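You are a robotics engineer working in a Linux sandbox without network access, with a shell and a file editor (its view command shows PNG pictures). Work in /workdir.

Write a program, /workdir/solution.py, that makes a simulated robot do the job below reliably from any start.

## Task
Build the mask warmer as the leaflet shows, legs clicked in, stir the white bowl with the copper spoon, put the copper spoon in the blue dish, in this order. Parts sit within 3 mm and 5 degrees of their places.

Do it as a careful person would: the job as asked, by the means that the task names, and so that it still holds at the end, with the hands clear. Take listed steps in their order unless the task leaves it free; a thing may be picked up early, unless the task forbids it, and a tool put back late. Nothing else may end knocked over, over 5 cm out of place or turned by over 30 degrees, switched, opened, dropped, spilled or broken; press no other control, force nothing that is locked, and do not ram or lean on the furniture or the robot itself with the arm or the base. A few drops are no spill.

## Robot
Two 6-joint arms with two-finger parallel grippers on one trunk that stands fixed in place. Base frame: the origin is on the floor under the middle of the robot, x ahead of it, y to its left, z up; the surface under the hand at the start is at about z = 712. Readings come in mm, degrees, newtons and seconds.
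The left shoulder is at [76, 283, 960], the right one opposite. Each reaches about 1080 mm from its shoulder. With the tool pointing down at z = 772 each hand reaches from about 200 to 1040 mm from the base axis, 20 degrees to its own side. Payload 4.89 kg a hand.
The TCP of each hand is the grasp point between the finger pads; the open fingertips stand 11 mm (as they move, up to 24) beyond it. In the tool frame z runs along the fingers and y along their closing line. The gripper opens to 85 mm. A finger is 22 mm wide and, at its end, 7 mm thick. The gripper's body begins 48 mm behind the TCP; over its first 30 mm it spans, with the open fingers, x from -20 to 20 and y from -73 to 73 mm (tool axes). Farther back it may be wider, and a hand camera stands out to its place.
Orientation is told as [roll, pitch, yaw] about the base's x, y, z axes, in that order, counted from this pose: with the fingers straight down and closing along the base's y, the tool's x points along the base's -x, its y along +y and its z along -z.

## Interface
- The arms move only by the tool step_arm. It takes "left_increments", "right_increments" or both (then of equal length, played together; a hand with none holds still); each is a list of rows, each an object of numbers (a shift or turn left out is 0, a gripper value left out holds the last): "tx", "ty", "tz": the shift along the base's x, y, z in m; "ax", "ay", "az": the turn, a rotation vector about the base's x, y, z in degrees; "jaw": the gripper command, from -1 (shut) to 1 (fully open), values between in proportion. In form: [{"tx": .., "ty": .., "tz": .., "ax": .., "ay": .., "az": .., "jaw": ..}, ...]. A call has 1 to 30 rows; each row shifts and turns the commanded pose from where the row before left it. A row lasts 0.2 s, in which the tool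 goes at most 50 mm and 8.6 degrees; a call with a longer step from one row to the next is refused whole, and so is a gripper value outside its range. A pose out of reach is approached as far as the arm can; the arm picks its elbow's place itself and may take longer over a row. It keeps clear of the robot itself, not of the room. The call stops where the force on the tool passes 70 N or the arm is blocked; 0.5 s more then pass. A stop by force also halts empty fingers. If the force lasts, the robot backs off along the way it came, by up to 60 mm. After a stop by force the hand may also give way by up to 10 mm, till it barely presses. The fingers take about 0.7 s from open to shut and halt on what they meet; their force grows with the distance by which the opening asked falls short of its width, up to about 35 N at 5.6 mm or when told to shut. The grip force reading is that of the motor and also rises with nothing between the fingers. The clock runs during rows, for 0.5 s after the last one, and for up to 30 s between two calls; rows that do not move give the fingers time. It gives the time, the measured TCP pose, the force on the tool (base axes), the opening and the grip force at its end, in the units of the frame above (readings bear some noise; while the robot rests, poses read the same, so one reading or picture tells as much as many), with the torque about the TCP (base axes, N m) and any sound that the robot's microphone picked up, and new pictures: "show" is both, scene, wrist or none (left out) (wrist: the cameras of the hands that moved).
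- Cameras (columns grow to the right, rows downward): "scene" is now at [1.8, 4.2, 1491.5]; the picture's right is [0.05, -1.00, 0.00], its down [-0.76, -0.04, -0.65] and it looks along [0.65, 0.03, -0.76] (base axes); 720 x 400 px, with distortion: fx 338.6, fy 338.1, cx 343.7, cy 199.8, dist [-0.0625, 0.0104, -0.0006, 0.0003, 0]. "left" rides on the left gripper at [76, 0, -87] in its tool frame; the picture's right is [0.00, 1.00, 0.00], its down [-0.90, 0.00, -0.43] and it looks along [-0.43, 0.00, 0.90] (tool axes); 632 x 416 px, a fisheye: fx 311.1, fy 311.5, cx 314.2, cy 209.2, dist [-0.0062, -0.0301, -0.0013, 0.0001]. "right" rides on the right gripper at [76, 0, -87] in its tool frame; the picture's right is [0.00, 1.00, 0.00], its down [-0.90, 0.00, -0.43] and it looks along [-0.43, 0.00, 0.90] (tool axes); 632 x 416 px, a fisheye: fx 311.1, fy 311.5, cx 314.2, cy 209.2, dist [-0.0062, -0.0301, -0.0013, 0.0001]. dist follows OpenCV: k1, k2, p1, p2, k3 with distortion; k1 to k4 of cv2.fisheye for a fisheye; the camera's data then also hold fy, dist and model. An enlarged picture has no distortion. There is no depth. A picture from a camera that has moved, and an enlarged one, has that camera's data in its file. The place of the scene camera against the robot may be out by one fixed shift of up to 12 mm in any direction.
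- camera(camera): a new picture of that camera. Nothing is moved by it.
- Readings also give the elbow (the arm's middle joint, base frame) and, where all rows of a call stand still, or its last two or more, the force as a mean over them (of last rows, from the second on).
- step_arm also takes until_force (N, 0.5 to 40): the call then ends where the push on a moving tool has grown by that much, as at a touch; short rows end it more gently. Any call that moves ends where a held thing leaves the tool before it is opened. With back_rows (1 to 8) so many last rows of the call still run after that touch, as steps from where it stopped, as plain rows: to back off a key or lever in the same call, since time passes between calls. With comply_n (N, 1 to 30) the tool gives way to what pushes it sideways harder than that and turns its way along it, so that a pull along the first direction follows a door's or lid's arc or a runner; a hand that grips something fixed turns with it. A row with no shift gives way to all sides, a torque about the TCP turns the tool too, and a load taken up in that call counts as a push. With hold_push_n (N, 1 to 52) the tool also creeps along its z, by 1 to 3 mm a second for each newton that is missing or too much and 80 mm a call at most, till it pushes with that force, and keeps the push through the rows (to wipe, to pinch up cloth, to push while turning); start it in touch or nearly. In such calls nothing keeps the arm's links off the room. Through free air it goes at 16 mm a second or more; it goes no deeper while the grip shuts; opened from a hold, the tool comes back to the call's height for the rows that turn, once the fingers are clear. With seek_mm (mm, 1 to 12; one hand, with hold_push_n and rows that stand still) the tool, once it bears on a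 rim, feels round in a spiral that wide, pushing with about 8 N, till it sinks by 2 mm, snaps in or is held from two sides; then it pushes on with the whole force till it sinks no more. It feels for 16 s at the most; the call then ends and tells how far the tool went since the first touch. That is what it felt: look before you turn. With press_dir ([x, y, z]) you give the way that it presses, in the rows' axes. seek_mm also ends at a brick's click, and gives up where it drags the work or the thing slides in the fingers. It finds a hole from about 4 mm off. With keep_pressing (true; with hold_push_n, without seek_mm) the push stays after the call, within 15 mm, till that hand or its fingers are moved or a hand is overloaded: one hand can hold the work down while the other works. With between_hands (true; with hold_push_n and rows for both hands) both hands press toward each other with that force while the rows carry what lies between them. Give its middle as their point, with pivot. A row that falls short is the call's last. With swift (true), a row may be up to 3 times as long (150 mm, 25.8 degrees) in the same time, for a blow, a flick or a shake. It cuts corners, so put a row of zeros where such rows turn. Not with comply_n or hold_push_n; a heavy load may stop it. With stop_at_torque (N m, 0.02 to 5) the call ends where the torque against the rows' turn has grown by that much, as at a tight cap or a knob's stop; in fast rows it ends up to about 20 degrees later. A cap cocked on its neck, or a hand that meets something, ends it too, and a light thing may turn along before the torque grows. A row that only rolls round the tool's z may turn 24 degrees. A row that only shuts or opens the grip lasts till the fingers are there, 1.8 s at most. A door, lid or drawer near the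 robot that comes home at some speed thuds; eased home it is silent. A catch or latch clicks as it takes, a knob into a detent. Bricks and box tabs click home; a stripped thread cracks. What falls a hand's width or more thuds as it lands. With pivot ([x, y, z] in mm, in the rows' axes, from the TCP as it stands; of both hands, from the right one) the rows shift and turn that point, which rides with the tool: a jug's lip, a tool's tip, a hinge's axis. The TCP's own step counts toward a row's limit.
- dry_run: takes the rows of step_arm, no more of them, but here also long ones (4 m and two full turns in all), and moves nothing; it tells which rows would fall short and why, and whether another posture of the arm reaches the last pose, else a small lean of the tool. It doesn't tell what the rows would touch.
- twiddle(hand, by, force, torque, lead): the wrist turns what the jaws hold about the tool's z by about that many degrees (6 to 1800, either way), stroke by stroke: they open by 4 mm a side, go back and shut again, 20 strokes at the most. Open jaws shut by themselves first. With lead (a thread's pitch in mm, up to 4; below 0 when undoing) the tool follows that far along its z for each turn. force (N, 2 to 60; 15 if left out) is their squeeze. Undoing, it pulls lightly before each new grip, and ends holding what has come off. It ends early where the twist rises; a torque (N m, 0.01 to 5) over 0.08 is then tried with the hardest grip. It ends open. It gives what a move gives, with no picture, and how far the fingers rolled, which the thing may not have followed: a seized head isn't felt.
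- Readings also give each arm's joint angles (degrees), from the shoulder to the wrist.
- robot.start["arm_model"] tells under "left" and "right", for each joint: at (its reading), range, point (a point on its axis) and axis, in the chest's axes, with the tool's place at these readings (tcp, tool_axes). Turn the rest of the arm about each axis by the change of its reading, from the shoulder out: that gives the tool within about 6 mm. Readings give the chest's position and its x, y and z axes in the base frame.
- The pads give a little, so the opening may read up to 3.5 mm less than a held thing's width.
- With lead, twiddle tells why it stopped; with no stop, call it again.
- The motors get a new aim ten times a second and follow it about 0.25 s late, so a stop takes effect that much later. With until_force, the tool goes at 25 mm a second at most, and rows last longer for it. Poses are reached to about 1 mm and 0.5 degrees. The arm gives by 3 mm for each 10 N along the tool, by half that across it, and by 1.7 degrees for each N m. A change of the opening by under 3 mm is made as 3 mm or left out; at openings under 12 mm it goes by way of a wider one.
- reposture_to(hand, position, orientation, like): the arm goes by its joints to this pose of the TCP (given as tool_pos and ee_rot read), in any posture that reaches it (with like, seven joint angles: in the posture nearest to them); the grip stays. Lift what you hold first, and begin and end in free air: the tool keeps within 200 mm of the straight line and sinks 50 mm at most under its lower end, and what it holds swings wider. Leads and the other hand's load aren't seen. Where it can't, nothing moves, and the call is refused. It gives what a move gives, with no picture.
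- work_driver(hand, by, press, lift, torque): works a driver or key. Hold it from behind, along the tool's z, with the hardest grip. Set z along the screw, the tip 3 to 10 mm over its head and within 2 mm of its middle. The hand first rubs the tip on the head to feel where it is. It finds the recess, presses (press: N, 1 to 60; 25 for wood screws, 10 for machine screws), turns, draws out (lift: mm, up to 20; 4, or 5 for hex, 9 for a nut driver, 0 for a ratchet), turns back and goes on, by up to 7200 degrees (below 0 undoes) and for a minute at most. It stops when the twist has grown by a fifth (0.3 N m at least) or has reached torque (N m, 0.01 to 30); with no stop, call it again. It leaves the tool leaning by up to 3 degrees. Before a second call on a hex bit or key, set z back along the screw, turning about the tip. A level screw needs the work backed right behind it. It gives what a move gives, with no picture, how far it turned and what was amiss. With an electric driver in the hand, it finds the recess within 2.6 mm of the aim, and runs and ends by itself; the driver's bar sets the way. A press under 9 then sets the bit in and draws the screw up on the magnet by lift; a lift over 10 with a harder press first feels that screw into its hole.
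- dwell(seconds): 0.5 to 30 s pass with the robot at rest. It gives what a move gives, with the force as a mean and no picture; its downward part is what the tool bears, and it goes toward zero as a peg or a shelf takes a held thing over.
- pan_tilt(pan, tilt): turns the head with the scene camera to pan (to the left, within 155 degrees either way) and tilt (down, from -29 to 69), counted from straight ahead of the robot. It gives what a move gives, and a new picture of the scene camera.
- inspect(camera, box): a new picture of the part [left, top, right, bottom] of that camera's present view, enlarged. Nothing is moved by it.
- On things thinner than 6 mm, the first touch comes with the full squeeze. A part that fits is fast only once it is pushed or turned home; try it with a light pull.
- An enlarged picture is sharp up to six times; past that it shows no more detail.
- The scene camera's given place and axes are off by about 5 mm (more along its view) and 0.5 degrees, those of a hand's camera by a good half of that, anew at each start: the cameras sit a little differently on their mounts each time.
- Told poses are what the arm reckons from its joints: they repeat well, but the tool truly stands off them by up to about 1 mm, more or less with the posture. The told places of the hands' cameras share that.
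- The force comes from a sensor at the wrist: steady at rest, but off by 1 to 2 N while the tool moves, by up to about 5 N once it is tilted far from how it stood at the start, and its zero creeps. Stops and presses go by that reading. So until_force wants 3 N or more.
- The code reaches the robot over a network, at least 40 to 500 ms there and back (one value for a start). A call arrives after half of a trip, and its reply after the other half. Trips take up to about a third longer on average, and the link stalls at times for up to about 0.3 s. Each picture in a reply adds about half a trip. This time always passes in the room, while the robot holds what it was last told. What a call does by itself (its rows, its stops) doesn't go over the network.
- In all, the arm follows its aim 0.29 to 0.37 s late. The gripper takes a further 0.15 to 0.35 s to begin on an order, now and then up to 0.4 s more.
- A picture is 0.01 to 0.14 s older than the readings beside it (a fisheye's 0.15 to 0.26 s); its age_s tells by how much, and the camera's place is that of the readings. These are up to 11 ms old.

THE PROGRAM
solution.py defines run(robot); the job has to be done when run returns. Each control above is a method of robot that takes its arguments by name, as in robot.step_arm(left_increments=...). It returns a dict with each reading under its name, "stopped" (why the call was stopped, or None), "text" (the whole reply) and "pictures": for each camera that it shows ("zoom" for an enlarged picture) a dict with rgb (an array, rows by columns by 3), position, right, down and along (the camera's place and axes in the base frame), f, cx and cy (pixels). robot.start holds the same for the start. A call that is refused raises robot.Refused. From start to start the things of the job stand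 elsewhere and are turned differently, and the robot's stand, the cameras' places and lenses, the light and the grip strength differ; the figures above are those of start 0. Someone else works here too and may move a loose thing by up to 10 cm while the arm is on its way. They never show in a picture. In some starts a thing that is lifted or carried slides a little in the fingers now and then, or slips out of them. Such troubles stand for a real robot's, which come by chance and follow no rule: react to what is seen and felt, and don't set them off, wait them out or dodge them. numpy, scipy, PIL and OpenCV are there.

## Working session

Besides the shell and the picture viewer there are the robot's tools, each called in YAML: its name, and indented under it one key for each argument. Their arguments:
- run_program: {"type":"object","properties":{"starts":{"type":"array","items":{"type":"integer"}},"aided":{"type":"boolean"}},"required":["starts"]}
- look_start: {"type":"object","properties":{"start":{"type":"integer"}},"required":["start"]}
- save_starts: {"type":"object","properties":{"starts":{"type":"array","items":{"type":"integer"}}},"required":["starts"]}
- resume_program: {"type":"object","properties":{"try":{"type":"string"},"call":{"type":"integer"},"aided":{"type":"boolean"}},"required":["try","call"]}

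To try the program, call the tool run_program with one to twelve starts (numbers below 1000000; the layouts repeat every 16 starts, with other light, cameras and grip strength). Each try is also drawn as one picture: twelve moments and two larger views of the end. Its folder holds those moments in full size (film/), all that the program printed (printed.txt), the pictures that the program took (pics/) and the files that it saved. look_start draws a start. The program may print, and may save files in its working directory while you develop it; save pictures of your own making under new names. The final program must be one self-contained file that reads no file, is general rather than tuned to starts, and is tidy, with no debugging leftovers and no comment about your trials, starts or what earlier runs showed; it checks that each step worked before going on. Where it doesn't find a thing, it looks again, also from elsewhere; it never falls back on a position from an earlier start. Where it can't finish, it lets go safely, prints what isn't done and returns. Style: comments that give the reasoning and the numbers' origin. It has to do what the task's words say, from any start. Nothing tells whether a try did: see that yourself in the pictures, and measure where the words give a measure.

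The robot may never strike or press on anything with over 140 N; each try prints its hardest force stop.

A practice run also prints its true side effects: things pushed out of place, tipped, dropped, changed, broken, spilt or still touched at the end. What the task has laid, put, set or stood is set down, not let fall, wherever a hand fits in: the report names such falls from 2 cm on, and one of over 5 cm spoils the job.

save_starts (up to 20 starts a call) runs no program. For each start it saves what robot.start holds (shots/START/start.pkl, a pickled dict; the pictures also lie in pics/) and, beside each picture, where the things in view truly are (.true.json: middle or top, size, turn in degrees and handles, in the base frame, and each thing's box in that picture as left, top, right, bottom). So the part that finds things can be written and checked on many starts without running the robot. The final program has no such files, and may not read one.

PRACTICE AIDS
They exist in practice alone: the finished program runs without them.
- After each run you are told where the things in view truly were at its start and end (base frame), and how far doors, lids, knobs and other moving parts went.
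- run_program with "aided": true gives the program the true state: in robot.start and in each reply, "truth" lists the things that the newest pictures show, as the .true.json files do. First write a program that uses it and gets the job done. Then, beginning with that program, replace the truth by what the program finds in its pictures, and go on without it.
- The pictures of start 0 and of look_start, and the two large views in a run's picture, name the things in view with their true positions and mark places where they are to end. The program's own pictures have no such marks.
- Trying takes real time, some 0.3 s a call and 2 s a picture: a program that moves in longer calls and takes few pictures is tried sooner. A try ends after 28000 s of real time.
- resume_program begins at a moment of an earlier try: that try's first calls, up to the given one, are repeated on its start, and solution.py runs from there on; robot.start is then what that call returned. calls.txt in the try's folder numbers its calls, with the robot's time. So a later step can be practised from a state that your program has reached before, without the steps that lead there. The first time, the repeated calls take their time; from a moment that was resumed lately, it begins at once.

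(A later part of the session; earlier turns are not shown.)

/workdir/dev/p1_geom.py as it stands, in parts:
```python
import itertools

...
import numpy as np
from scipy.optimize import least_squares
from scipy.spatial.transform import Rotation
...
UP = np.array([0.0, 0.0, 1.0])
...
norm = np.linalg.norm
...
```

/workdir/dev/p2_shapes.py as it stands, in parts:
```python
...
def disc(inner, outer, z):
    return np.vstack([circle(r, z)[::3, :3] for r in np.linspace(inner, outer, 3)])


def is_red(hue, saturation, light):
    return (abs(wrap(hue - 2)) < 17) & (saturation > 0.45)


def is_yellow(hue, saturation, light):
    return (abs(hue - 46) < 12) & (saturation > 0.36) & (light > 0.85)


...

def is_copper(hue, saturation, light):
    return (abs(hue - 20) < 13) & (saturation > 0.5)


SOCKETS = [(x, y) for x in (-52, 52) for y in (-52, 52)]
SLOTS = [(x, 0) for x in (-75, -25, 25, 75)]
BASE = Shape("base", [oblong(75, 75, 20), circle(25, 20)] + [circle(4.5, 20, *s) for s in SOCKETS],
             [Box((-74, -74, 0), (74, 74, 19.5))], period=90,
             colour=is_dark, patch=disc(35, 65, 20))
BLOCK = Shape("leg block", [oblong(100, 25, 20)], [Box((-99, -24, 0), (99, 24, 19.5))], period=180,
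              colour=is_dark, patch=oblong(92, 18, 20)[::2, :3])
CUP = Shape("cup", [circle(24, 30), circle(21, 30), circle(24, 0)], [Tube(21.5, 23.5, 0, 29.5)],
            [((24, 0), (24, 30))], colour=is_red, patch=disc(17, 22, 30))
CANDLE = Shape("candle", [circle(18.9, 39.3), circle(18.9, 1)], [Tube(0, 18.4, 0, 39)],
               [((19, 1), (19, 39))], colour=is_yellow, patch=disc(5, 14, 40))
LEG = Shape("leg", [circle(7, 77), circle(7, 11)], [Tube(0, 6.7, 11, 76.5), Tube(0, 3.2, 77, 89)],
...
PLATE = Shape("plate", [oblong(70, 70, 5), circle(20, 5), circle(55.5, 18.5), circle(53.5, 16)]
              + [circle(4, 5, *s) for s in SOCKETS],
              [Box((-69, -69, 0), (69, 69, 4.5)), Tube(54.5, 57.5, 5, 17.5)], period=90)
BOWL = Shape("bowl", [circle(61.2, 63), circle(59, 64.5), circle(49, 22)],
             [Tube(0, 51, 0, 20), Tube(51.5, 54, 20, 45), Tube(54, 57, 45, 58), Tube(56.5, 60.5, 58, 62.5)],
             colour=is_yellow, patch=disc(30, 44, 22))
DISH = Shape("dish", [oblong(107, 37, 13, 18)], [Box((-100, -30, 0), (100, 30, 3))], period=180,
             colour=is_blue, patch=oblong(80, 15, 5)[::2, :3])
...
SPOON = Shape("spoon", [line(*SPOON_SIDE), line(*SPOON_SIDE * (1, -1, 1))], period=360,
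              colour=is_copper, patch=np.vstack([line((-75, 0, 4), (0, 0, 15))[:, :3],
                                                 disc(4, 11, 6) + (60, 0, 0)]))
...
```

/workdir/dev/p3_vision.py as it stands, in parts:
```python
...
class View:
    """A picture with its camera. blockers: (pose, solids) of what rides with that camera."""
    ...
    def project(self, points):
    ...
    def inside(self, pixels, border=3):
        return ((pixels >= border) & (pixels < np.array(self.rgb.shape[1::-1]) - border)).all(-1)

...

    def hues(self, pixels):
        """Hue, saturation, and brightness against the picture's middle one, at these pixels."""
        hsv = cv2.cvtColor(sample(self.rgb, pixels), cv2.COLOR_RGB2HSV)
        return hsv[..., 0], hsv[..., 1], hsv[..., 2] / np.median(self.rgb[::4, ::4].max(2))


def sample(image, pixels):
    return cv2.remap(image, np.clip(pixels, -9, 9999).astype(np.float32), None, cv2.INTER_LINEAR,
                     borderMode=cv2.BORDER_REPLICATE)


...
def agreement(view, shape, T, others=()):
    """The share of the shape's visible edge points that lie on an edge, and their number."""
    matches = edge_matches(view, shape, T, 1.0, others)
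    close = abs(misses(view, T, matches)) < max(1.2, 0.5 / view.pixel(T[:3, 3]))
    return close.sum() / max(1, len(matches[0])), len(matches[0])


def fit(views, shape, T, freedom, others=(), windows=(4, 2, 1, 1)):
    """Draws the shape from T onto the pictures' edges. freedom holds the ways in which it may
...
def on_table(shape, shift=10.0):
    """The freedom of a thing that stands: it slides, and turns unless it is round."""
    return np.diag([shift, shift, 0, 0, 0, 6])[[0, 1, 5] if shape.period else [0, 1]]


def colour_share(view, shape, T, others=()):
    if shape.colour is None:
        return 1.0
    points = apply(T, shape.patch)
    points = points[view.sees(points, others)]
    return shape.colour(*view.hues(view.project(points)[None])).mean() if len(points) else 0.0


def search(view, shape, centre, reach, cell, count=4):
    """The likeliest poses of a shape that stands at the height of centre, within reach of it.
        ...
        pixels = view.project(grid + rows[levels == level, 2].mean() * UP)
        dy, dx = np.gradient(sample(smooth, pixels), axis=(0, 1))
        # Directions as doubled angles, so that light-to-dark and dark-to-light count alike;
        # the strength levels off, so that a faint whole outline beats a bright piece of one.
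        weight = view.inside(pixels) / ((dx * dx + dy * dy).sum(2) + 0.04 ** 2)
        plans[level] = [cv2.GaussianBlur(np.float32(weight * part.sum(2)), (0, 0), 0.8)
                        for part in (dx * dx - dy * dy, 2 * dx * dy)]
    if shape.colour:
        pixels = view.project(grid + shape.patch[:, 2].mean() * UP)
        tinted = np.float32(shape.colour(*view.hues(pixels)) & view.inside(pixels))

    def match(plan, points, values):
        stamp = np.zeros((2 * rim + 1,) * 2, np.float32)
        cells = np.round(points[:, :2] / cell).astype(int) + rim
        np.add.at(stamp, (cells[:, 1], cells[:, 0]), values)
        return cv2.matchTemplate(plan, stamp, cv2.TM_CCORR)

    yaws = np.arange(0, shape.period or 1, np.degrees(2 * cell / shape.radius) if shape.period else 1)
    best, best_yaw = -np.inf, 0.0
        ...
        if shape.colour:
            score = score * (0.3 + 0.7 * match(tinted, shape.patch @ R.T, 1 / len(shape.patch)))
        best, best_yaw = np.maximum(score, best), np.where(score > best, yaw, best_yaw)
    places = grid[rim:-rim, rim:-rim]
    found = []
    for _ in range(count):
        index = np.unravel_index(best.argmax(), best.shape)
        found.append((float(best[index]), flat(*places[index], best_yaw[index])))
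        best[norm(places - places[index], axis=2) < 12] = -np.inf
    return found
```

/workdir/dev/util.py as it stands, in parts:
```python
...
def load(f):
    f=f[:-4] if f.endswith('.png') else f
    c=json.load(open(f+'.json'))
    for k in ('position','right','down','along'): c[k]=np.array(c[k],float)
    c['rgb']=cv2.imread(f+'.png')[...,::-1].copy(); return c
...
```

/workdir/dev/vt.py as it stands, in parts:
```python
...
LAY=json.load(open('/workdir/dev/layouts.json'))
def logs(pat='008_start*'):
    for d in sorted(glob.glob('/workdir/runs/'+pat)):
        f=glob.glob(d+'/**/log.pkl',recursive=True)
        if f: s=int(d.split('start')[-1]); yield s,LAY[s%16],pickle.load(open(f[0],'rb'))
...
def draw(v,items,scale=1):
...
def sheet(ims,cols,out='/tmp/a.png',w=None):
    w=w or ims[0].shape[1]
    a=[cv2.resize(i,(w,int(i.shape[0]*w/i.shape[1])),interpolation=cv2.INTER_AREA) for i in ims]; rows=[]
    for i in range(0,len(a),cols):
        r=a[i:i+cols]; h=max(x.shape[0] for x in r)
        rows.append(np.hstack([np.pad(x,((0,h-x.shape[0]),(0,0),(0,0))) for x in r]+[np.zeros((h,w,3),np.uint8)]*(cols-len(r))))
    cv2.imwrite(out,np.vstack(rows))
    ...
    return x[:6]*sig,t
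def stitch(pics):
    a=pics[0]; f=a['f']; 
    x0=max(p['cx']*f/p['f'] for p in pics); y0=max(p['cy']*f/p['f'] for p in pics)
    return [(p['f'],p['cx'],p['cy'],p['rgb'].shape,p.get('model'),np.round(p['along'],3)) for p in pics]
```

```bash
cd /workdir/dev; python - <<'E'
s=open('p2_shapes.py').read()
i=s.index('def is_red'); j=s.index('SOCKETS =')
s=s[:i]+'''# Colours are told against the table around the thing, which takes the light's own colour out:
# how much lighter, redder (red over green) and yellower (green over blue), in logarithms.
def glass_red(light, red, yellow):
    return (light < -0.2) & (red > 0.26)


def wax(light, red, yellow):
    return (light > 0.02) & (red < 0.09) & (yellow - red > 0.08)


def oil(light, red, yellow):
    return yellow > 0.3


def blue(light, red, yellow):
    return (light > -0.3) & (red + yellow < -0.3)


def slate(light, red, yellow):
    return (light < -0.1) & (red + yellow < -0.15)


def walnut(light, red, yellow):
    return (light < -0.2) & (red > 0)


def copper(light, red, yellow):
    return red > 0.11


'''+s[j:]
s=s.replace('colour=is_dark, patch=disc(35','colour=slate, patch=disc(35').replace('colour=is_dark','colour=walnut').replace('is_red','glass_red').replace('colour=is_yellow, patch=disc(5','colour=wax, patch=disc(5').replace('is_yellow','oil').replace('is_blue','blue').replace('is_copper','copper')
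open('p2_shapes.py','w').write(s)
s=open('p3_vision.py').read()
i=s.index('    def hues'); j=s.index('def sample')
s=s[:i]+'''    @functools.cached_property
    def tints(self):
        """Each pixel's lightness, redness and yellowness against the median of the 30 cm around it."""
        cell = max(4.0, 20 * self.picture["f"] / (self.camera[2, 3] - TABLE))
        coarse = cv2.resize(self.logs, None, fx=1 / cell, fy=1 / cell, interpolation=cv2.INTER_AREA)
        around = cv2.resize(median_filter(coarse, (15, 15, 1)), self.logs.shape[1::-1])
        return (self.logs - around) @ np.float32([[1 / 3, 1, 0], [1 / 3, -1, 1], [1 / 3, 0, -1]])

    def tinted(self, colour, points):
        """Which of these points (rows by columns of them) pass that colour test."""
        pixels = self.project(points)
        return colour(*np.moveaxis(sample(self.tints, pixels), -1, 0)) & self.inside(pixels)


def stitched(tiles):
    """One picture from enlargements that share their camera's place and axes."""
    f = tiles[0]["f"]
    corners = np.vstack([(np.array([(0, 0), t["rgb"].shape[1::-1]]) - (t["cx"], t["cy"])) * f / t["f"]
                         for t in tiles])
    (left, top), (width, height) = corners.min(0), np.ptp(corners, axis=0).astype(int)
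    rgb = np.zeros((height, width, 3), np.uint8)
    for t in tiles:
        k = f / t["f"]
        shift = np.array([[k, 0, -left - k * t["cx"]], [0, k, -top - k * t["cy"]]])
        cv2.warpAffine(np.uint8(t["rgb"]), shift, (width, height), rgb, borderMode=cv2.BORDER_TRANSPARENT)
    return dict(tiles[0], rgb=rgb, fy=f, cx=-left, cy=-top)


'''+s[j:]
s=s.replace("shape.colour(*view.hues(view.project(points)[None])).mean()","view.tinted(shape.colour, points[None]).mean()")
s=s.replace('''        pixels = view.project(grid + shape.patch[:, 2].mean() * UP)
        tinted = np.float32(shape.colour(*view.hues(pixels)) & view.inside(pixels))
''','''        tinted = np.float32(view.tinted(shape.colour, grid + shape.patch[:, 2].mean() * UP))
''')
open('p3_vision.py','w').write(s)
s=open('p1_geom.py').read()
s=s.replace('import itertools','import functools\nimport itertools').replace('from scipy.optimize','from scipy.ndimage import median_filter\nfrom scipy.optimize').replace('UP = np','TABLE = 712.0\nUP = np')
open('p1_geom.py','w').write(s)
s=open('vt.py').read(); s=s[:s.index('def stitch')]; open('vt.py','w').write(s)
E
cat > /tmp/m6.py <<'E'
exec(open('/workdir/dev/vt.py').read())
ims=[]
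for s,L,log in list(logs('007_start*'))+list(logs('008_start29')):
    v=View(stitched([e['pic'] for e in log if e['tag']=='tile'])); out=[]; items=[]; t0=time.time()
    for name,sh in (('base',BASE),('cup',CUP),('candle',CANDLE),('plate',PLATE),('bowl',BOWL),('spoon',SPOON),('dish',DISH),('block',BLOCK)):
        c=search(v,sh,np.r_[700,0,712.],480,2.5 if sh.period else 2,5); l=L[name]
        d=[norm(T[:2,3]-l[:2]) for _,T in c]; k=int(np.argmin(d))
        out.append(f"{name}:{k}/{d[k]:.0f}mm {c[k][0]:.2f}|{c[1 if k==0 else 0][0]:.2f}"); items.append((sh,c[0][1]))
    print(s,round(time.time()-t0),' '.join(out))
    if s in (17,29): ims.append(draw(v,items))
sheet(ims,1,w=1100)
E
python /tmp/m6.py
```

```text
29 3 base:4/10mm 0.26|0.75 cup:0/15mm 0.69|0.31 candle:0/16mm 0.68|0.24 plate:2/6mm 0.33|0.62 bowl:3/6mm 0.18|0.41 spoon:0/17mm 0.63|0.58 dish:2/3mm 0.66|0.88 block:4/10mm 0.42|0.59
```

View /tmp/a.png

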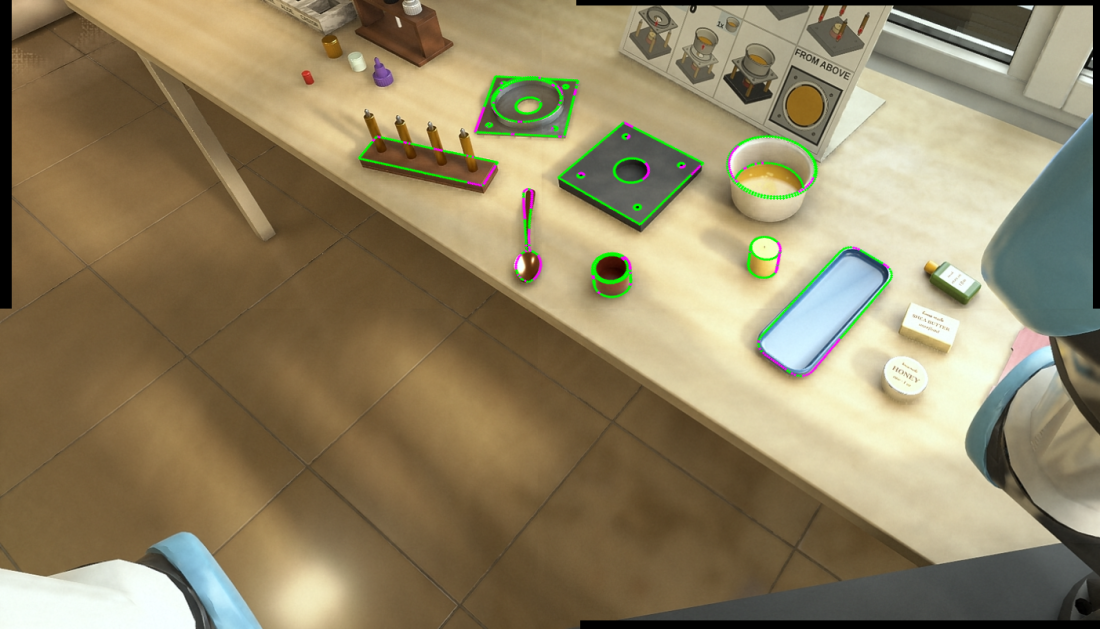

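```bash
cd /workdir/dev; ls ../runs/007_start17 ../runs/007_start17/pics | head -20; cat > /tmp/m6.py <<'E'
exec(open('/workdir/dev/vt.py').read())
def loadpic(f):
    j=json.load(open(f[:-4]+'.json')); j['rgb']=cv2.imread(f)[...,::-1]; return j
sets=[(s,L,[e['pic'] for e in log if e['tag']=='tile']) for s,L,log in logs()]
for d in sorted(glob.glob('/workdir/runs/007_start*')):
    s=int(d.split('start')[-1]); fs=[f for f in sorted(glob.glob(d+'/pics/*zoom*.png'))][:4]
    if len(fs)==4 and s not in (16,18,21,22,27): sets.append((s,LAY[s%16],[loadpic(f) for f in fs]))
for s,L,tiles in sets:
    v=View(stitched(tiles)); out=[]; t0=time.time()
    for name,sh in (('base',BASE),('cup',CUP),('candle',CANDLE),('plate',PLATE),('bowl',BOWL),('spoon',SPOON),('dish',DISH),('block',BLOCK)):
        c=search(v,sh,np.r_[700,0,712.],480,2.5 if sh.period else 2,40); l=L[name]
        d=np.array([norm(T[:2,3]-l[:2]) for _,T in c]); far=[x[0] for x,e in zip(c,d) if e>70]+[0]
        out.append(f"{name}:{d[0]:.0f}mm {c[0][0]:.2f}|{far[0]:.2f}")
    print(s,round(time.time()-t0),' '.join(out))
E
python /tmp/m6.py
```

```text
../runs/007_start17:
calls.txt
film
film.png
pics
printed.txt
solution.py

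../runs/007_start17/pics:
000_left.json
000_left.png
000_right.json
000_right.png
000_scene.json
000_scene.png
005_scene.json
005_scene.png
006_zoom.json
006_zoom.png
007_zoom.json
16 4 base:10mm 0.70|0.20 cup:11mm 0.67|0.30 candle:12mm 0.70|0.60 plate:9mm 0.56|0.35 bowl:12mm 0.48|0.17 spoon:13mm 0.68|0.57 dish:18mm 0.79|0.33 block:10mm 0.74|0.37
18 4 base:13mm 0.73|0.22 cup:15mm 0.69|0.21 candle:14mm 0.67|0.25 plate:13mm 0.60|0.38 bowl:15mm 0.40|0.19 spoon:588mm 0.59|0.59 dish:19mm 0.89|0.37 block:19mm 0.61|0.41
21 4 base:14mm 0.68|0.22 cup:10mm 0.59|0.20 candle:12mm 0.77|0.39 plate:14mm 0.60|0.38 bowl:11mm 0.35|0.19 spoon:13mm 0.64|0.53 dish:9mm 0.91|0.29 block:13mm 0.60|0.39
22 3 base:19mm 0.68|0.18 cup:16mm 0.59|0.26 candle:16mm 0.78|0.26 plate:19mm 0.63|0.40 bowl:17mm 0.57|0.19 spoon:17mm 0.69|0.50 dish:25mm 0.90|0.42 block:17mm 0.53|0.37
27 4 base:25mm 0.71|0.21 cup:24mm 0.64|0.30 candle:21mm 0.84|0.52 plate:27mm 0.57|0.33 bowl:22mm 0.34|0.15 spoon:21mm 0.64|0.61 dish:23mm 0.91|0.37 block:26mm 0.63|0.40
29 3 base:18mm 0.75|0.24 cup:15mm 0.69|0.21 candle:16mm 0.68|0.24 plate:18mm 0.62|0.32 bowl:16mm 0.41|0.15 spoon:17mm 0.63|0.54 dish:15mm 0.88|0.34 block:20mm 0.59|0.41
17 3 base:4mm 0.74|0.25 cup:2mm 0.66|0.27 candle:4mm 0.68|0.23 plate:3mm 0.56|0.36 bowl:5mm 0.44|0.16 spoon:4mm 0.65|0.62 dish:20mm 0.37|0.24 block:5mm 0.62|0.35
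19 3 base:0mm 0.72|0.22 cup:1mm 0.75|0.21 candle:2mm 0.71|0.25 plate:3mm 0.57|0.37 bowl:2mm 0.43|0.16 spoon:5mm 0.61|0.60 dish:4mm 0.85|0.31 block:8mm 0.61|0.34
20 3 base:21mm 0.71|0.21 cup:21mm 0.61|0.26 candle:19mm 0.75|0.60 plate:20mm 0.58|0.36 bowl:20mm 0.41|0.16 spoon:366mm 0.61|0.61 dish:22mm 0.70|0.37 block:19mm 0.65|0.41
23 3 base:9mm 0.71|0.20 cup:9mm 0.65|0.26 candle:8mm 0.75|0.63 plate:9mm 0.62|0.38 bowl:9mm 0.57|0.18 spoon:7mm 0.68|0.51 dish:11mm 0.61|0.28 block:10mm 0.55|0.41
24 3 base:3mm 0.70|0.16 cup:1mm 0.64|0.26 candle:4mm 0.72|0.60 plate:10mm 0.51|0.36 bowl:2mm 0.44|0.15 spoon:7mm 0.69|0.52 dish:5mm 0.90|0.29 block:9mm 0.57|0.38
25 3 base:8mm 0.71|0.21 cup:9mm 0.57|0.26 candle:8mm 0.78|0.61 plate:8mm 0.60|0.36 bowl:8mm 0.40|0.17 spoon:6mm 0.55|0.51 dish:15mm 0.84|0.29 block:6mm 0.58|0.43
26 3 base:8mm 0.70|0.16 cup:9mm 0.66|0.22 candle:9mm 0.81|0.41 plate:9mm 0.56|0.41 bowl:8mm 0.57|0.17 spoon:7mm 0.66|0.42 dish:9mm 0.81|0.31 block:10mm 0.51|0.40
```

```bash
cd /workdir/dev; python - <<'E'
s=open('p3_vision.py').read()
s=s.replace("best[norm(places - places[index], axis=2) < 12] = -np.inf","best[norm(places - places[index], axis=2) < 0.4 * shape.radius] = -np.inf")
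open('p3_vision.py','w').write(s)
s=open('/tmp/m6.py').read()
s=s[:s.index('for s,L,tiles in sets')]+'''for s,L,tiles in sets:
    v=View(stitched(tiles)); out=[]; t0=time.time()
    for name,sh in (('candle',CANDLE),('plate',PLATE),('spoon',SPOON),('block',BLOCK),('bowl',BOWL)):
        c=search(v,sh,np.r_[700,0,712.],480,2.5 if sh.period else 2,8); l=L[name]
        c=[(sc,fit([v],sh,T,np.vstack([on_table(sh),[0,0,8,0,0,0]]))) for sc,T in c]
        c=sorted([(agreement(v,sh,T)[0]*sc,T,agreement(v,sh,T)[0],colour_share(v,sh,T)) for sc,T in c],key=lambda x:-x[0])
        d=np.array([norm(x[1][:2,3]-l[:2]) for x in c]); far=[x for x,e in zip(c,d) if e>70]+[(0,0,0,0)]
        out.append(f"{name}:{d[0]:.0f} {c[0][0]:.2f}({c[0][2]:.1f},{c[0][3]:.1f})|{far[0][0]:.2f}({far[0][2]:.1f},{far[0][3]:.1f})")
    print(s,round(time.time()-t0),' '.join(out))
'''
open('/tmp/m6.py','w').write(s)
E
python /tmp/m6.py
```

```text
16 3 candle:18 0.69(1.0,1.0)|0.42(0.7,0.8) plate:9 0.50(0.9,1.0)|0.15(0.4,1.0) spoon:15 0.66(1.0,1.0)|0.37(0.7,0.9) block:17 0.73(1.0,1.0)|0.33(0.9,1.0) bowl:15 0.40(0.8,0.5)|0.09(0.5,0.3)
18 3 candle:12 0.64(1.0,1.0)|0.18(0.8,0.0) plate:17 0.56(0.9,1.0)|0.19(0.5,1.0) spoon:268 0.43(0.8,1.0)|0.43(0.8,1.0) block:22 0.45(0.7,1.0)|0.29(0.7,1.0) bowl:14 0.36(0.9,0.3)|0.09(0.5,0.3)
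21 3 candle:14 0.76(1.0,1.0)|0.26(0.7,0.9) plate:2 0.55(0.9,1.0)|0.17(0.5,1.0) spoon:4 0.57(0.9,0.7)|0.35(0.7,0.7) block:7 0.53(0.9,1.0)|0.26(0.7,1.0) bowl:6 0.32(0.9,0.3)|0.11(0.6,0.3)
22 3 candle:12 0.76(1.0,1.0)|0.18(0.7,0.0) plate:13 0.60(1.0,1.0)|0.19(0.5,1.0) spoon:16 0.60(0.9,1.0)|0.36(0.7,0.7) block:12 0.49(0.9,1.0)|0.28(0.8,0.9) bowl:16 0.48(0.8,0.6)|0.09(0.5,0.5)
27 3 candle:17 0.82(1.0,1.0)|0.29(0.6,0.8) plate:27 0.53(0.9,1.0)|0.14(0.4,1.0) spoon:20 0.54(0.8,0.8)|0.40(0.7,0.9) block:15 0.47(0.8,1.0)|0.25(0.7,1.0) bowl:22 0.30(0.9,0.4)|0.08(0.6,0.3)
29 3 candle:18 0.66(1.0,1.0)|0.18(0.7,0.0) plate:21 0.57(0.9,1.0)|0.15(0.5,1.0) spoon:17 0.59(0.9,0.8)|0.31(0.6,0.6) block:19 0.56(0.9,1.0)|0.35(0.9,0.8) bowl:15 0.35(0.8,0.4)|0.08(0.5,0.3)
17 2 candle:7 0.67(1.0,1.0)|0.11(0.4,0.9) plate:8 0.51(0.9,1.0)|0.12(0.4,1.0) spoon:15 0.62(0.9,0.9)|0.43(0.7,1.0) block:11 0.46(0.7,1.0)|0.29(0.9,0.3) bowl:7 0.35(0.8,0.5)|0.09(0.8,0.0)
19 3 candle:6 0.71(1.0,1.0)|0.20(0.8,0.0) plate:2 0.52(0.9,1.0)|0.16(0.4,1.0) spoon:12 0.54(0.9,0.7)|0.34(0.6,0.9) block:5 0.44(0.7,1.0)|0.27(0.8,1.0) bowl:1 0.35(0.8,0.5)|0.08(0.6,0.3)
20 3 candle:21 0.75(1.0,1.0)|0.45(0.7,0.8) plate:19 0.56(1.0,1.0)|0.19(0.5,1.0) spoon:18 0.55(0.9,1.0)|0.42(0.8,1.0) block:35 0.58(0.9,0.9)|0.35(0.9,0.4) bowl:20 0.36(0.9,0.4)|0.08(0.5,0.3)
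23 3 candle:15 0.73(1.0,1.0)|0.43(0.7,0.9) plate:4 0.59(0.9,1.0)|0.18(0.5,1.0) spoon:11 0.63(0.9,1.0)|0.34(0.7,0.9) block:10 0.40(0.7,1.0)|0.31(0.8,0.5) bowl:7 0.51(0.9,0.6)|0.10(0.6,0.3)
24 3 candle:15 0.72(1.0,1.0)|0.27(0.4,0.9) plate:6 0.47(0.9,1.0)|0.17(0.5,1.0) spoon:4 0.67(1.0,0.7)|0.34(0.7,1.0) block:10 0.52(0.9,1.0)|0.31(0.8,0.3) bowl:8 0.40(0.9,0.4)|0.08(0.5,0.3)
25 3 candle:11 0.75(1.0,1.0)|0.45(0.7,0.8) plate:8 0.56(0.9,1.0)|0.19(0.5,1.0) spoon:17 0.48(0.9,0.6)|0.31(0.7,1.0) block:8 0.53(0.9,1.0)|0.31(0.7,0.8) bowl:8 0.35(0.9,0.4)|0.09(0.5,0.3)
26 3 candle:3 0.81(1.0,1.0)|0.19(0.5,1.0) plate:8 0.50(0.9,1.0)|0.19(0.5,1.0) spoon:6 0.49(0.8,0.9)|0.30(0.7,0.9) block:4 0.46(0.9,1.0)|0.34(0.9,0.9) bowl:10 0.45(0.8,0.6)|0.08(0.5,0.5)
```

```bash
cd /workdir/dev; python - <<'E'
import pickle,numpy as np
for s in (0,5):
    d=pickle.load(open(f'/workdir/shots/{s}/start.pkl','rb'))
    m=d['arm_model']['left']
    for k,v in m.items(): print(k,v)
print([k for k in d]); print({k:v for k,v in d['pictures']['left'].items() if k!='rgb'})
for s in range(16):
    d=pickle.load(open(f'/workdir/shots/{s}/start.pkl','rb')); print(s,d['left_tool_pos'],d['left_ee_rot'],d['right_tool_pos'],d['right_ee_rot'],d['head pan, tilt'],d['left_joint angles'])
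E
grep -n "snap\|went" ../runs/005_start0/printed.txt | cut -c1-420 | head -4; cat e3.py | head -60
```

```text
at [-6.85, 0.52, 0.0, 93.79, 94.33, 89.92, -6.83]
range [[-170.0, 170.0], [-95.0, 112.0], [0.0, 0.0], [2.0, 164.0], [-66.0, 273.0], [-170.0, 170.0], [-175.0, 175.0]]
point [[60.0, 420.0, 0.0], [76.5, 283.0, 0.0], [76.5, 283.0, 0.0], [64.7, 413.5, 425.0], [452.8, 460.1, 395.5], [467.9, 334.0, 395.5], [567.3, 345.8, 295.5]]
axis [[0.0, 0.0, -1.0], [-0.1192, 0.9929, 0.0], [0.0, 0.0, 0.0], [-0.1192, 0.9929, 0.0], [0.1192, -0.9929, 0.0], [0.9929, 0.1192, 0.0002], [-0.0003, 0.0013, 1.0]]
slides [False, False, False, False, False, False, False]
tcp [567.3, 345.6, 153.4]
tool_axes [[-1.0, -0.0003, -0.0003], [-0.0003, 1.0, -0.0013], [0.0003, -0.0013, -1.0]]
at [-9.55, 4.88, 0.0, 97.78, 102.69, 89.98, -9.56]
range [[-170.0, 170.0], [-95.0, 112.0], [0.0, 0.0], [2.0, 164.0], [-66.0, 273.0], [-170.0, 170.0], [-175.0, 175.0]]
point [[60.0, 420.0, 0.0], [82.9, 283.9, 0.0], [82.9, 283.9, 0.0], [96.8, 419.1, 423.5], [474.0, 482.5, 337.6], [495.0, 357.3, 337.6], [593.7, 373.9, 237.6]]
axis [[0.0, 0.0, -1.0], [-0.1659, 0.9861, 0.0], [0.0, 0.0, 0.0], [-0.1659, 0.9861, 0.0], [0.1659, -0.9861, 0.0], [0.9861, 0.1659, 0.0005], [-0.0006, 0.0003, 1.0]]
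slides [False, False, False, False, False, False, False]
tcp [593.8, 373.8, 95.6]
tool_axes [[-1.0, 0.0002, -0.0006], [0.0002, 1.0, -0.0003], [0.0006, -0.0003, -1.0]]
['stopped', 'text', 'time_s', 'left_tool_pos', 'left_ee_rot', 'left_ft_force', 'left_torque', 'left_grip_width', 'left_grip_force', 'left_joint angles', 'left_elbow', 'right_tool_pos', 'right_ee_rot', 'right_ft_force', 'right_torque', 'right_grip_width', 'right_grip_force', 'right_joint angles', 'right_elbow', 'chest position', 'chest axes', 'head pan, tilt', 'pictures', 'arm_model']
{'position': array([ 517.7,  373.6, 1143.1]), 'right': array([-2.0e-04,  1.0e+00, -1.5e-03]), 'down': array([9.020e-01, 8.000e-04, 4.316e-01]), 'along': array([ 0.4316, -0.0012, -0.902 ]), 'f': 311.1, 'cx': 314.2, 'cy': 209.2, 'fy': 311.5, 'dist': array([-0.0062, -0.0301, -0.0013,  0.0001]), 'model': 'fisheye', 'age_s': 0.186}
0 [567.1, 345.9, 1113.4] [-0.1, 0.0, 0.0] [684.7, -239.4, 1034.0] [0.0, 0.0, 0.2] [2.8, 49.1] [-6.8, 0.5, 0.0, 93.8, 94.3, 89.9, -6.8]
1 [700.0, 380.3, 1013.3] [0.0, 0.1, 0.1] [647.4, -119.4, 1026.6] [0.0, 0.1, 0.0] [2.2, 47.5] [-8.5, 20.5, 0.0, 84.7, 105.1, 90.0, -8.5]
2 [674.8, 229.2, 1021.8] [0.0, 0.0, 0.0] [674.5, -383.9, 1081.3] [0.0, 0.0, 0.0] [-11.9, 54.1] [5.2, 20.5, 0.0, 83.4, 103.9, 90.0, 5.2]
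3 [596.6, 269.5, 1104.9] [0.0, 0.0, 0.0] [599.0, -272.7, 1080.1] [0.0, 0.0, 0.0] [-0.2, 49.0] [1.8, 6.8, 0.0, 88.3, 95.1, 90.0, 1.8]
4 [614.1, 404.6, 1076.4] [0.0, 0.0, 0.1] [551.1, -102.5, 1027.5] [0.0, 0.0, 0.0] [4.6, 50.1] [-12.3, 6.9, 0.0, 92.4, 99.3, 90.0, -12.3]
5 [593.7, 373.7, 1055.6] [0.0, 0.0, 0.0] [593.4, -228.1, 1048.9] [0.0, -0.1, 0.0] [3.6, 55.2] [-9.5, 4.9, 0.0, 97.8, 102.7, 90.0, -9.6]
6 [617.6, 227.2, 1093.4] [0.0, -0.1, 0.0] [533.4, -172.1, 1032.6] [0.0, 0.0, 0.0] [-3.9, 54.3] [6.0, 11.4, 0.0, 84.6, 96.2, 90.0, 6.0]
7 [571.8, 269.3, 1110.3] [0.1, 0.0, 0.0] [529.9, -182.3, 1114.3] [0.0, 0.0, 0.0] [-0.3, 54.8] [1.9, 3.5, 0.0, 91.2, 94.6, 90.1, 1.9]
8 [685.9, 345.9, 1044.1] [0.0, 0.1, 0.0] [518.6, -213.2, 1007.3] [0.0, -0.1, 0.0] [-3.5, 48.0] [-5.5, 18.1, 0.0, 83.4, 101.4, 90.0, -5.5]
9 [595.9, 201.6, 1096.0] [0.0, -0.1, 0.0] [531.8, -315.1, 1114.3] [0.0, 0.0, 0.1] [-1.5, 56.3] [8.8, 9.9, 0.0, 86.1, 96.0, 90.0, 8.8]
10 [638.7, 144.9, 1051.7] [0.0, 0.0, -0.1] [593.5, -268.5, 1058.6] [0.0, 0.0, 0.0] [-7.7, 51.1] [13.4, 19.3, 0.0, 80.6, 100.0, 90.0, 13.3]
11 [513.2, 225.2, 1101.6] [0.0, 0.0, 0.1] [624.2, -290.0, 1062.5] [0.0, 0.0, 0.0] [-2.9, 48.8] [7.5, -2.0, 0.0, 98.0, 96.0, 90.0, 7.6]
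12 [558.1, 367.6, 1014.1] [0.0, 0.1, 0.1] [554.0, -85.9, 1092.2] [0.0, 0.0, 0.1] [3.8, 49.6] [-9.5, 1.7, 0.0, 107.4, 109.1, 90.0, -9.5]
13 [546.2, 253.9, 1036.8] [0.0, 0.0, 0.0] [643.8, -266.9, 1015.3] [0.0, 0.0, 0.0] [-9.0, 50.1] [3.7, 2.5, 0.0, 103.1, 105.6, 90.0, 3.7]
14 [574.7, 347.9, 1058.0] [0.0, 0.0, 0.1] [626.6, -255.4, 1096.2] [-0.1, -0.2, 0.2] [-2.4, 48.8] [-6.9, 2.6, 0.0, 99.8, 102.5, 90.0, -6.9]
15 [675.9, 308.7, 1059.8] [0.0, 0.0, 0.0] [681.3, -200.7, 1032.2] [0.0, 0.0, 0.0] [-7.1, 53.4] [-2.1, 17.0, 0.0, 82.4, 99.5, 90.0, -2.1]
def run(robot):
    a=Arm2(robot); a.scene=robot.start['pictures']['scene']
    b=Arm2(robot,'right'); b.go([450,-520,1100]); a.r=b.r
    B=np.array([768,-4,0.])
    legs=[(761,264),(807.7,282),(854.3,300),(901,318)]
    holes=[(73.5,0),(0,-73.5),(0,73.5),(-73.5,0)]
    for i in range(4):
        C=np.r_[legs[i],0]; H=B+np.r_[holes[i],0]
        R=tool(-10,-10 if i<2 else 0); tipoff=R[:,2]*12
        a.go(C+860*Z-tipoff,R,jaw=34); a.go(C+780*Z-tipoff,R,step=20); a.jaw(0); a.say('leg held')
        a.by(25,step=8); a.by(85); a.still('up')
        if i==1: H=H+[1.5,0,0]
        if i==2: H=H+[0,2.5,0]
        if i==3: H=H+[-1,-1,0]
        a.go(H+890*Z-tipoff,R); a.go(H+796*Z-tipoff,R); a.say('over')
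        a.by(-20,step=2,until_force=5); a.say('touch')
        if i in(0,3):
            for k in range(10):
                a.by(-1.5); a.say('push')
                if a.F[2]>38 or 'click' in a.r['text']: break
            a.by(2); a.say('ease')
            a.by(2); a.say('ease')
            for k in range(3): a.by(1.5); a.say('pull')
        else:
            a.rows([{}]*5,hold_push_n=30,seek_mm=4,press_dir=[0,0,-1]); a.say('seek')
            a.still('after')
            a.cp=a.p
        a.jaw(30); a.by(110); a.say('left')
    zoom(a,B+770*Z,90,'scene')
    # plate: pinch at the ring's side, lean -20
    Pc=np.array([963,151,0.]); yaw=-10; R=tool(yaw,-20); y=R[:,1]
    G=Pc-55.5*y
    tipc=lambda R:R@[11,0,24]
    a.go(G+860*Z-R[:,2]*20,R,jaw=24); a.go(G+735*Z-R[:,2]*16,R); a.say('above ring')
    a.by(-20,step=2,until_force=3); a.say('floor'); a.by(1.2); a.jaw(0); a.say('plate held'); a.pic(); zoom(a,Pc+720*Z,90,'scene')
    a.by(30,step=5); a.still('lifted'); zoom(a,Pc+750*Z,90,'scene'); a.pic(show=None) if 0 else None
    a.by(75,step=20); a.go(a.cp+B-Pc,step=25); a.still('over pins'); a.pic(); zoom(a,B+810*Z,100,'scene')
    a.by(-30,step=2,until_force=3); a.say('down');zoom(a,B+810*Z,100,'scene')
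    a.by(-10,step=2,until_force=8); a.say('down');zoom(a,B+810*Z,100,'scene')
    a.jaw(20); a.by(90); zoom(a,B+810*Z,100,'scene')
    # bowl
    W=np.array([645,-150,0.]); R=tool(-100,0); y=R[:,1]; G=W-57*y
    a.go(G+900*Z,R,jaw=30); a.go(G+780*Z,R); a.jaw(0); a.say('bowl held'); a.pic(); zoom(a,W+750*Z,90,'scene')
    a.by(30,step=5); a.still('lifted'); zoom(a,W+780*Z,90,'scene'); a.pic()
    a.by(100,step=15); a.go(a.cp+B-W,step=15); a.still('over plate'); a.pic(); zoom(a,B+850*Z,100,'scene')
    a.by(-50,step=2,until_force=3); a.say('down'); zoom(a,B+830*Z,100,'scene')
    a.jaw(25); a.by(70); zoom(a,B+830*Z,100,'scene')
```

```bash
cd /workdir; grep -h "seek\|touch\|floor\|down" runs/006_start0/printed.txt | cut -c1-520 | head -9; head -5 runs/006_start0/calls.txt | cut -c1-200
```

```text
touch t=19.6 p=[839.8, -4.5, 799.2] rot=[0.0, -10.0, -10.1] F=[0.0, -0.1, -1.2] T=[0.08, 0.08, 0.01] w=14.0 g=34.6 ["stopped in row 7 (left hand): the force on the tool changed ..ommanded pose now lies on the row's line, as far along as the tool got"]
touch t=50.8 p=[767.1, -77.4, 802.6] rot=[0.0, -10.0, -10.1] F=[-0.6, 1.1, -0.9] T=[-0.03, 0.06, -0.01] w=14.0 g=34.7 ["stopped in row 6 (left hand): the force on the tool changed ..ommanded pose now lies on the row's line, as far along as the tool got"]
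seek t=54.5 p=[766.2, -78.0, 792.1] rot=[0.2, -10.4, -10.1] F=[-2.2, 1.4, 0.7] T=[-0.04, -0.12, 0.0] w=14.0 g=34.6 ['the left tool went since the first touch: [-1.1, -0.2, -10.2]', 'heard: snap', 'stopped in row 5 (left hand): it sank and bears again, or is held from two sides; the commanded pose is now the measured one']
touch t=73.4 p=[768.9, 71.6, 803.4] rot=[0.2, -0.3, -9.9] F=[-0.3, -0.3, 0.5] T=[0.07, -0.01, 0.01] w=14.0 g=34.6 ["stopped in row 5 (left hand): the force on the tool changed ..ommanded pose now lies on the row's line, as far along as the tool got"]
seek t=79.0 p=[767.7, 69.0, 791.5] rot=[0.2, -0.5, -10.2] F=[0.7, 0.6, 0.3] T=[0.04, 0.09, -0.01] w=14.0 g=35.0 ['the left tool went since the first touch: [-0.9, -2.6, -11.9]', 'heard: snap', 'stopped in row 5 (left hand): it sank and bears again, or is held from two sides; the commanded pose is now the measured one']
touch t=98.3 p=[694.2, -5.2, 801.4] rot=[0.2, -0.5, -10.2] F=[-0.3, -0.4, -1.3] T=[0.07, -0.03, 0.0] w=14.0 g=34.6 ["stopped in row 6 (left hand): the force on the tool changed ..ommanded pose now lies on the row's line, as far along as the tool got"]
floor t=119.8 p=[947.6, 96.7, 743.5] rot=[0.1, -20.4, -10.1] F=[0.1, 0.4, 0.2] T=[-0.08, 0.07, -0.02] w=23.6 g=0.2 ["stopped in row 5 (left hand): the force on the tool changed ..ommanded pose now lies on the row's line, as far along as the tool got"]
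down t=134.3 p=[752.4, -58.3, 831.6] rot=[0.1, -20.6, -9.9] F=[-0.6, 0.2, -1.6] T=[-0.08, -0.05, 0.02] w=4.0 g=32.1 ["stopped in row 12 (left hand): the force on the tool changed..ommanded pose now lies on the row's line, as far along as the tool got"]
down t=135.9 p=[752.3, -58.7, 830.8] rot=[0.3, -20.8, -10.0] F=[-1.3, 0.4, 0.9] T=[-0.05, -0.16, -0.01] w=4.0 g=32.1 ["stopped in row 5 (left hand): the force on the tool changed ..ommanded pose now lies on the row's line, as far along as the tool got"]
1 2.9 s step_arm
2 5.5 s step_arm
3 7.9 s step_arm
4 10.2 s step_arm
5 11.7 s step_arm
```

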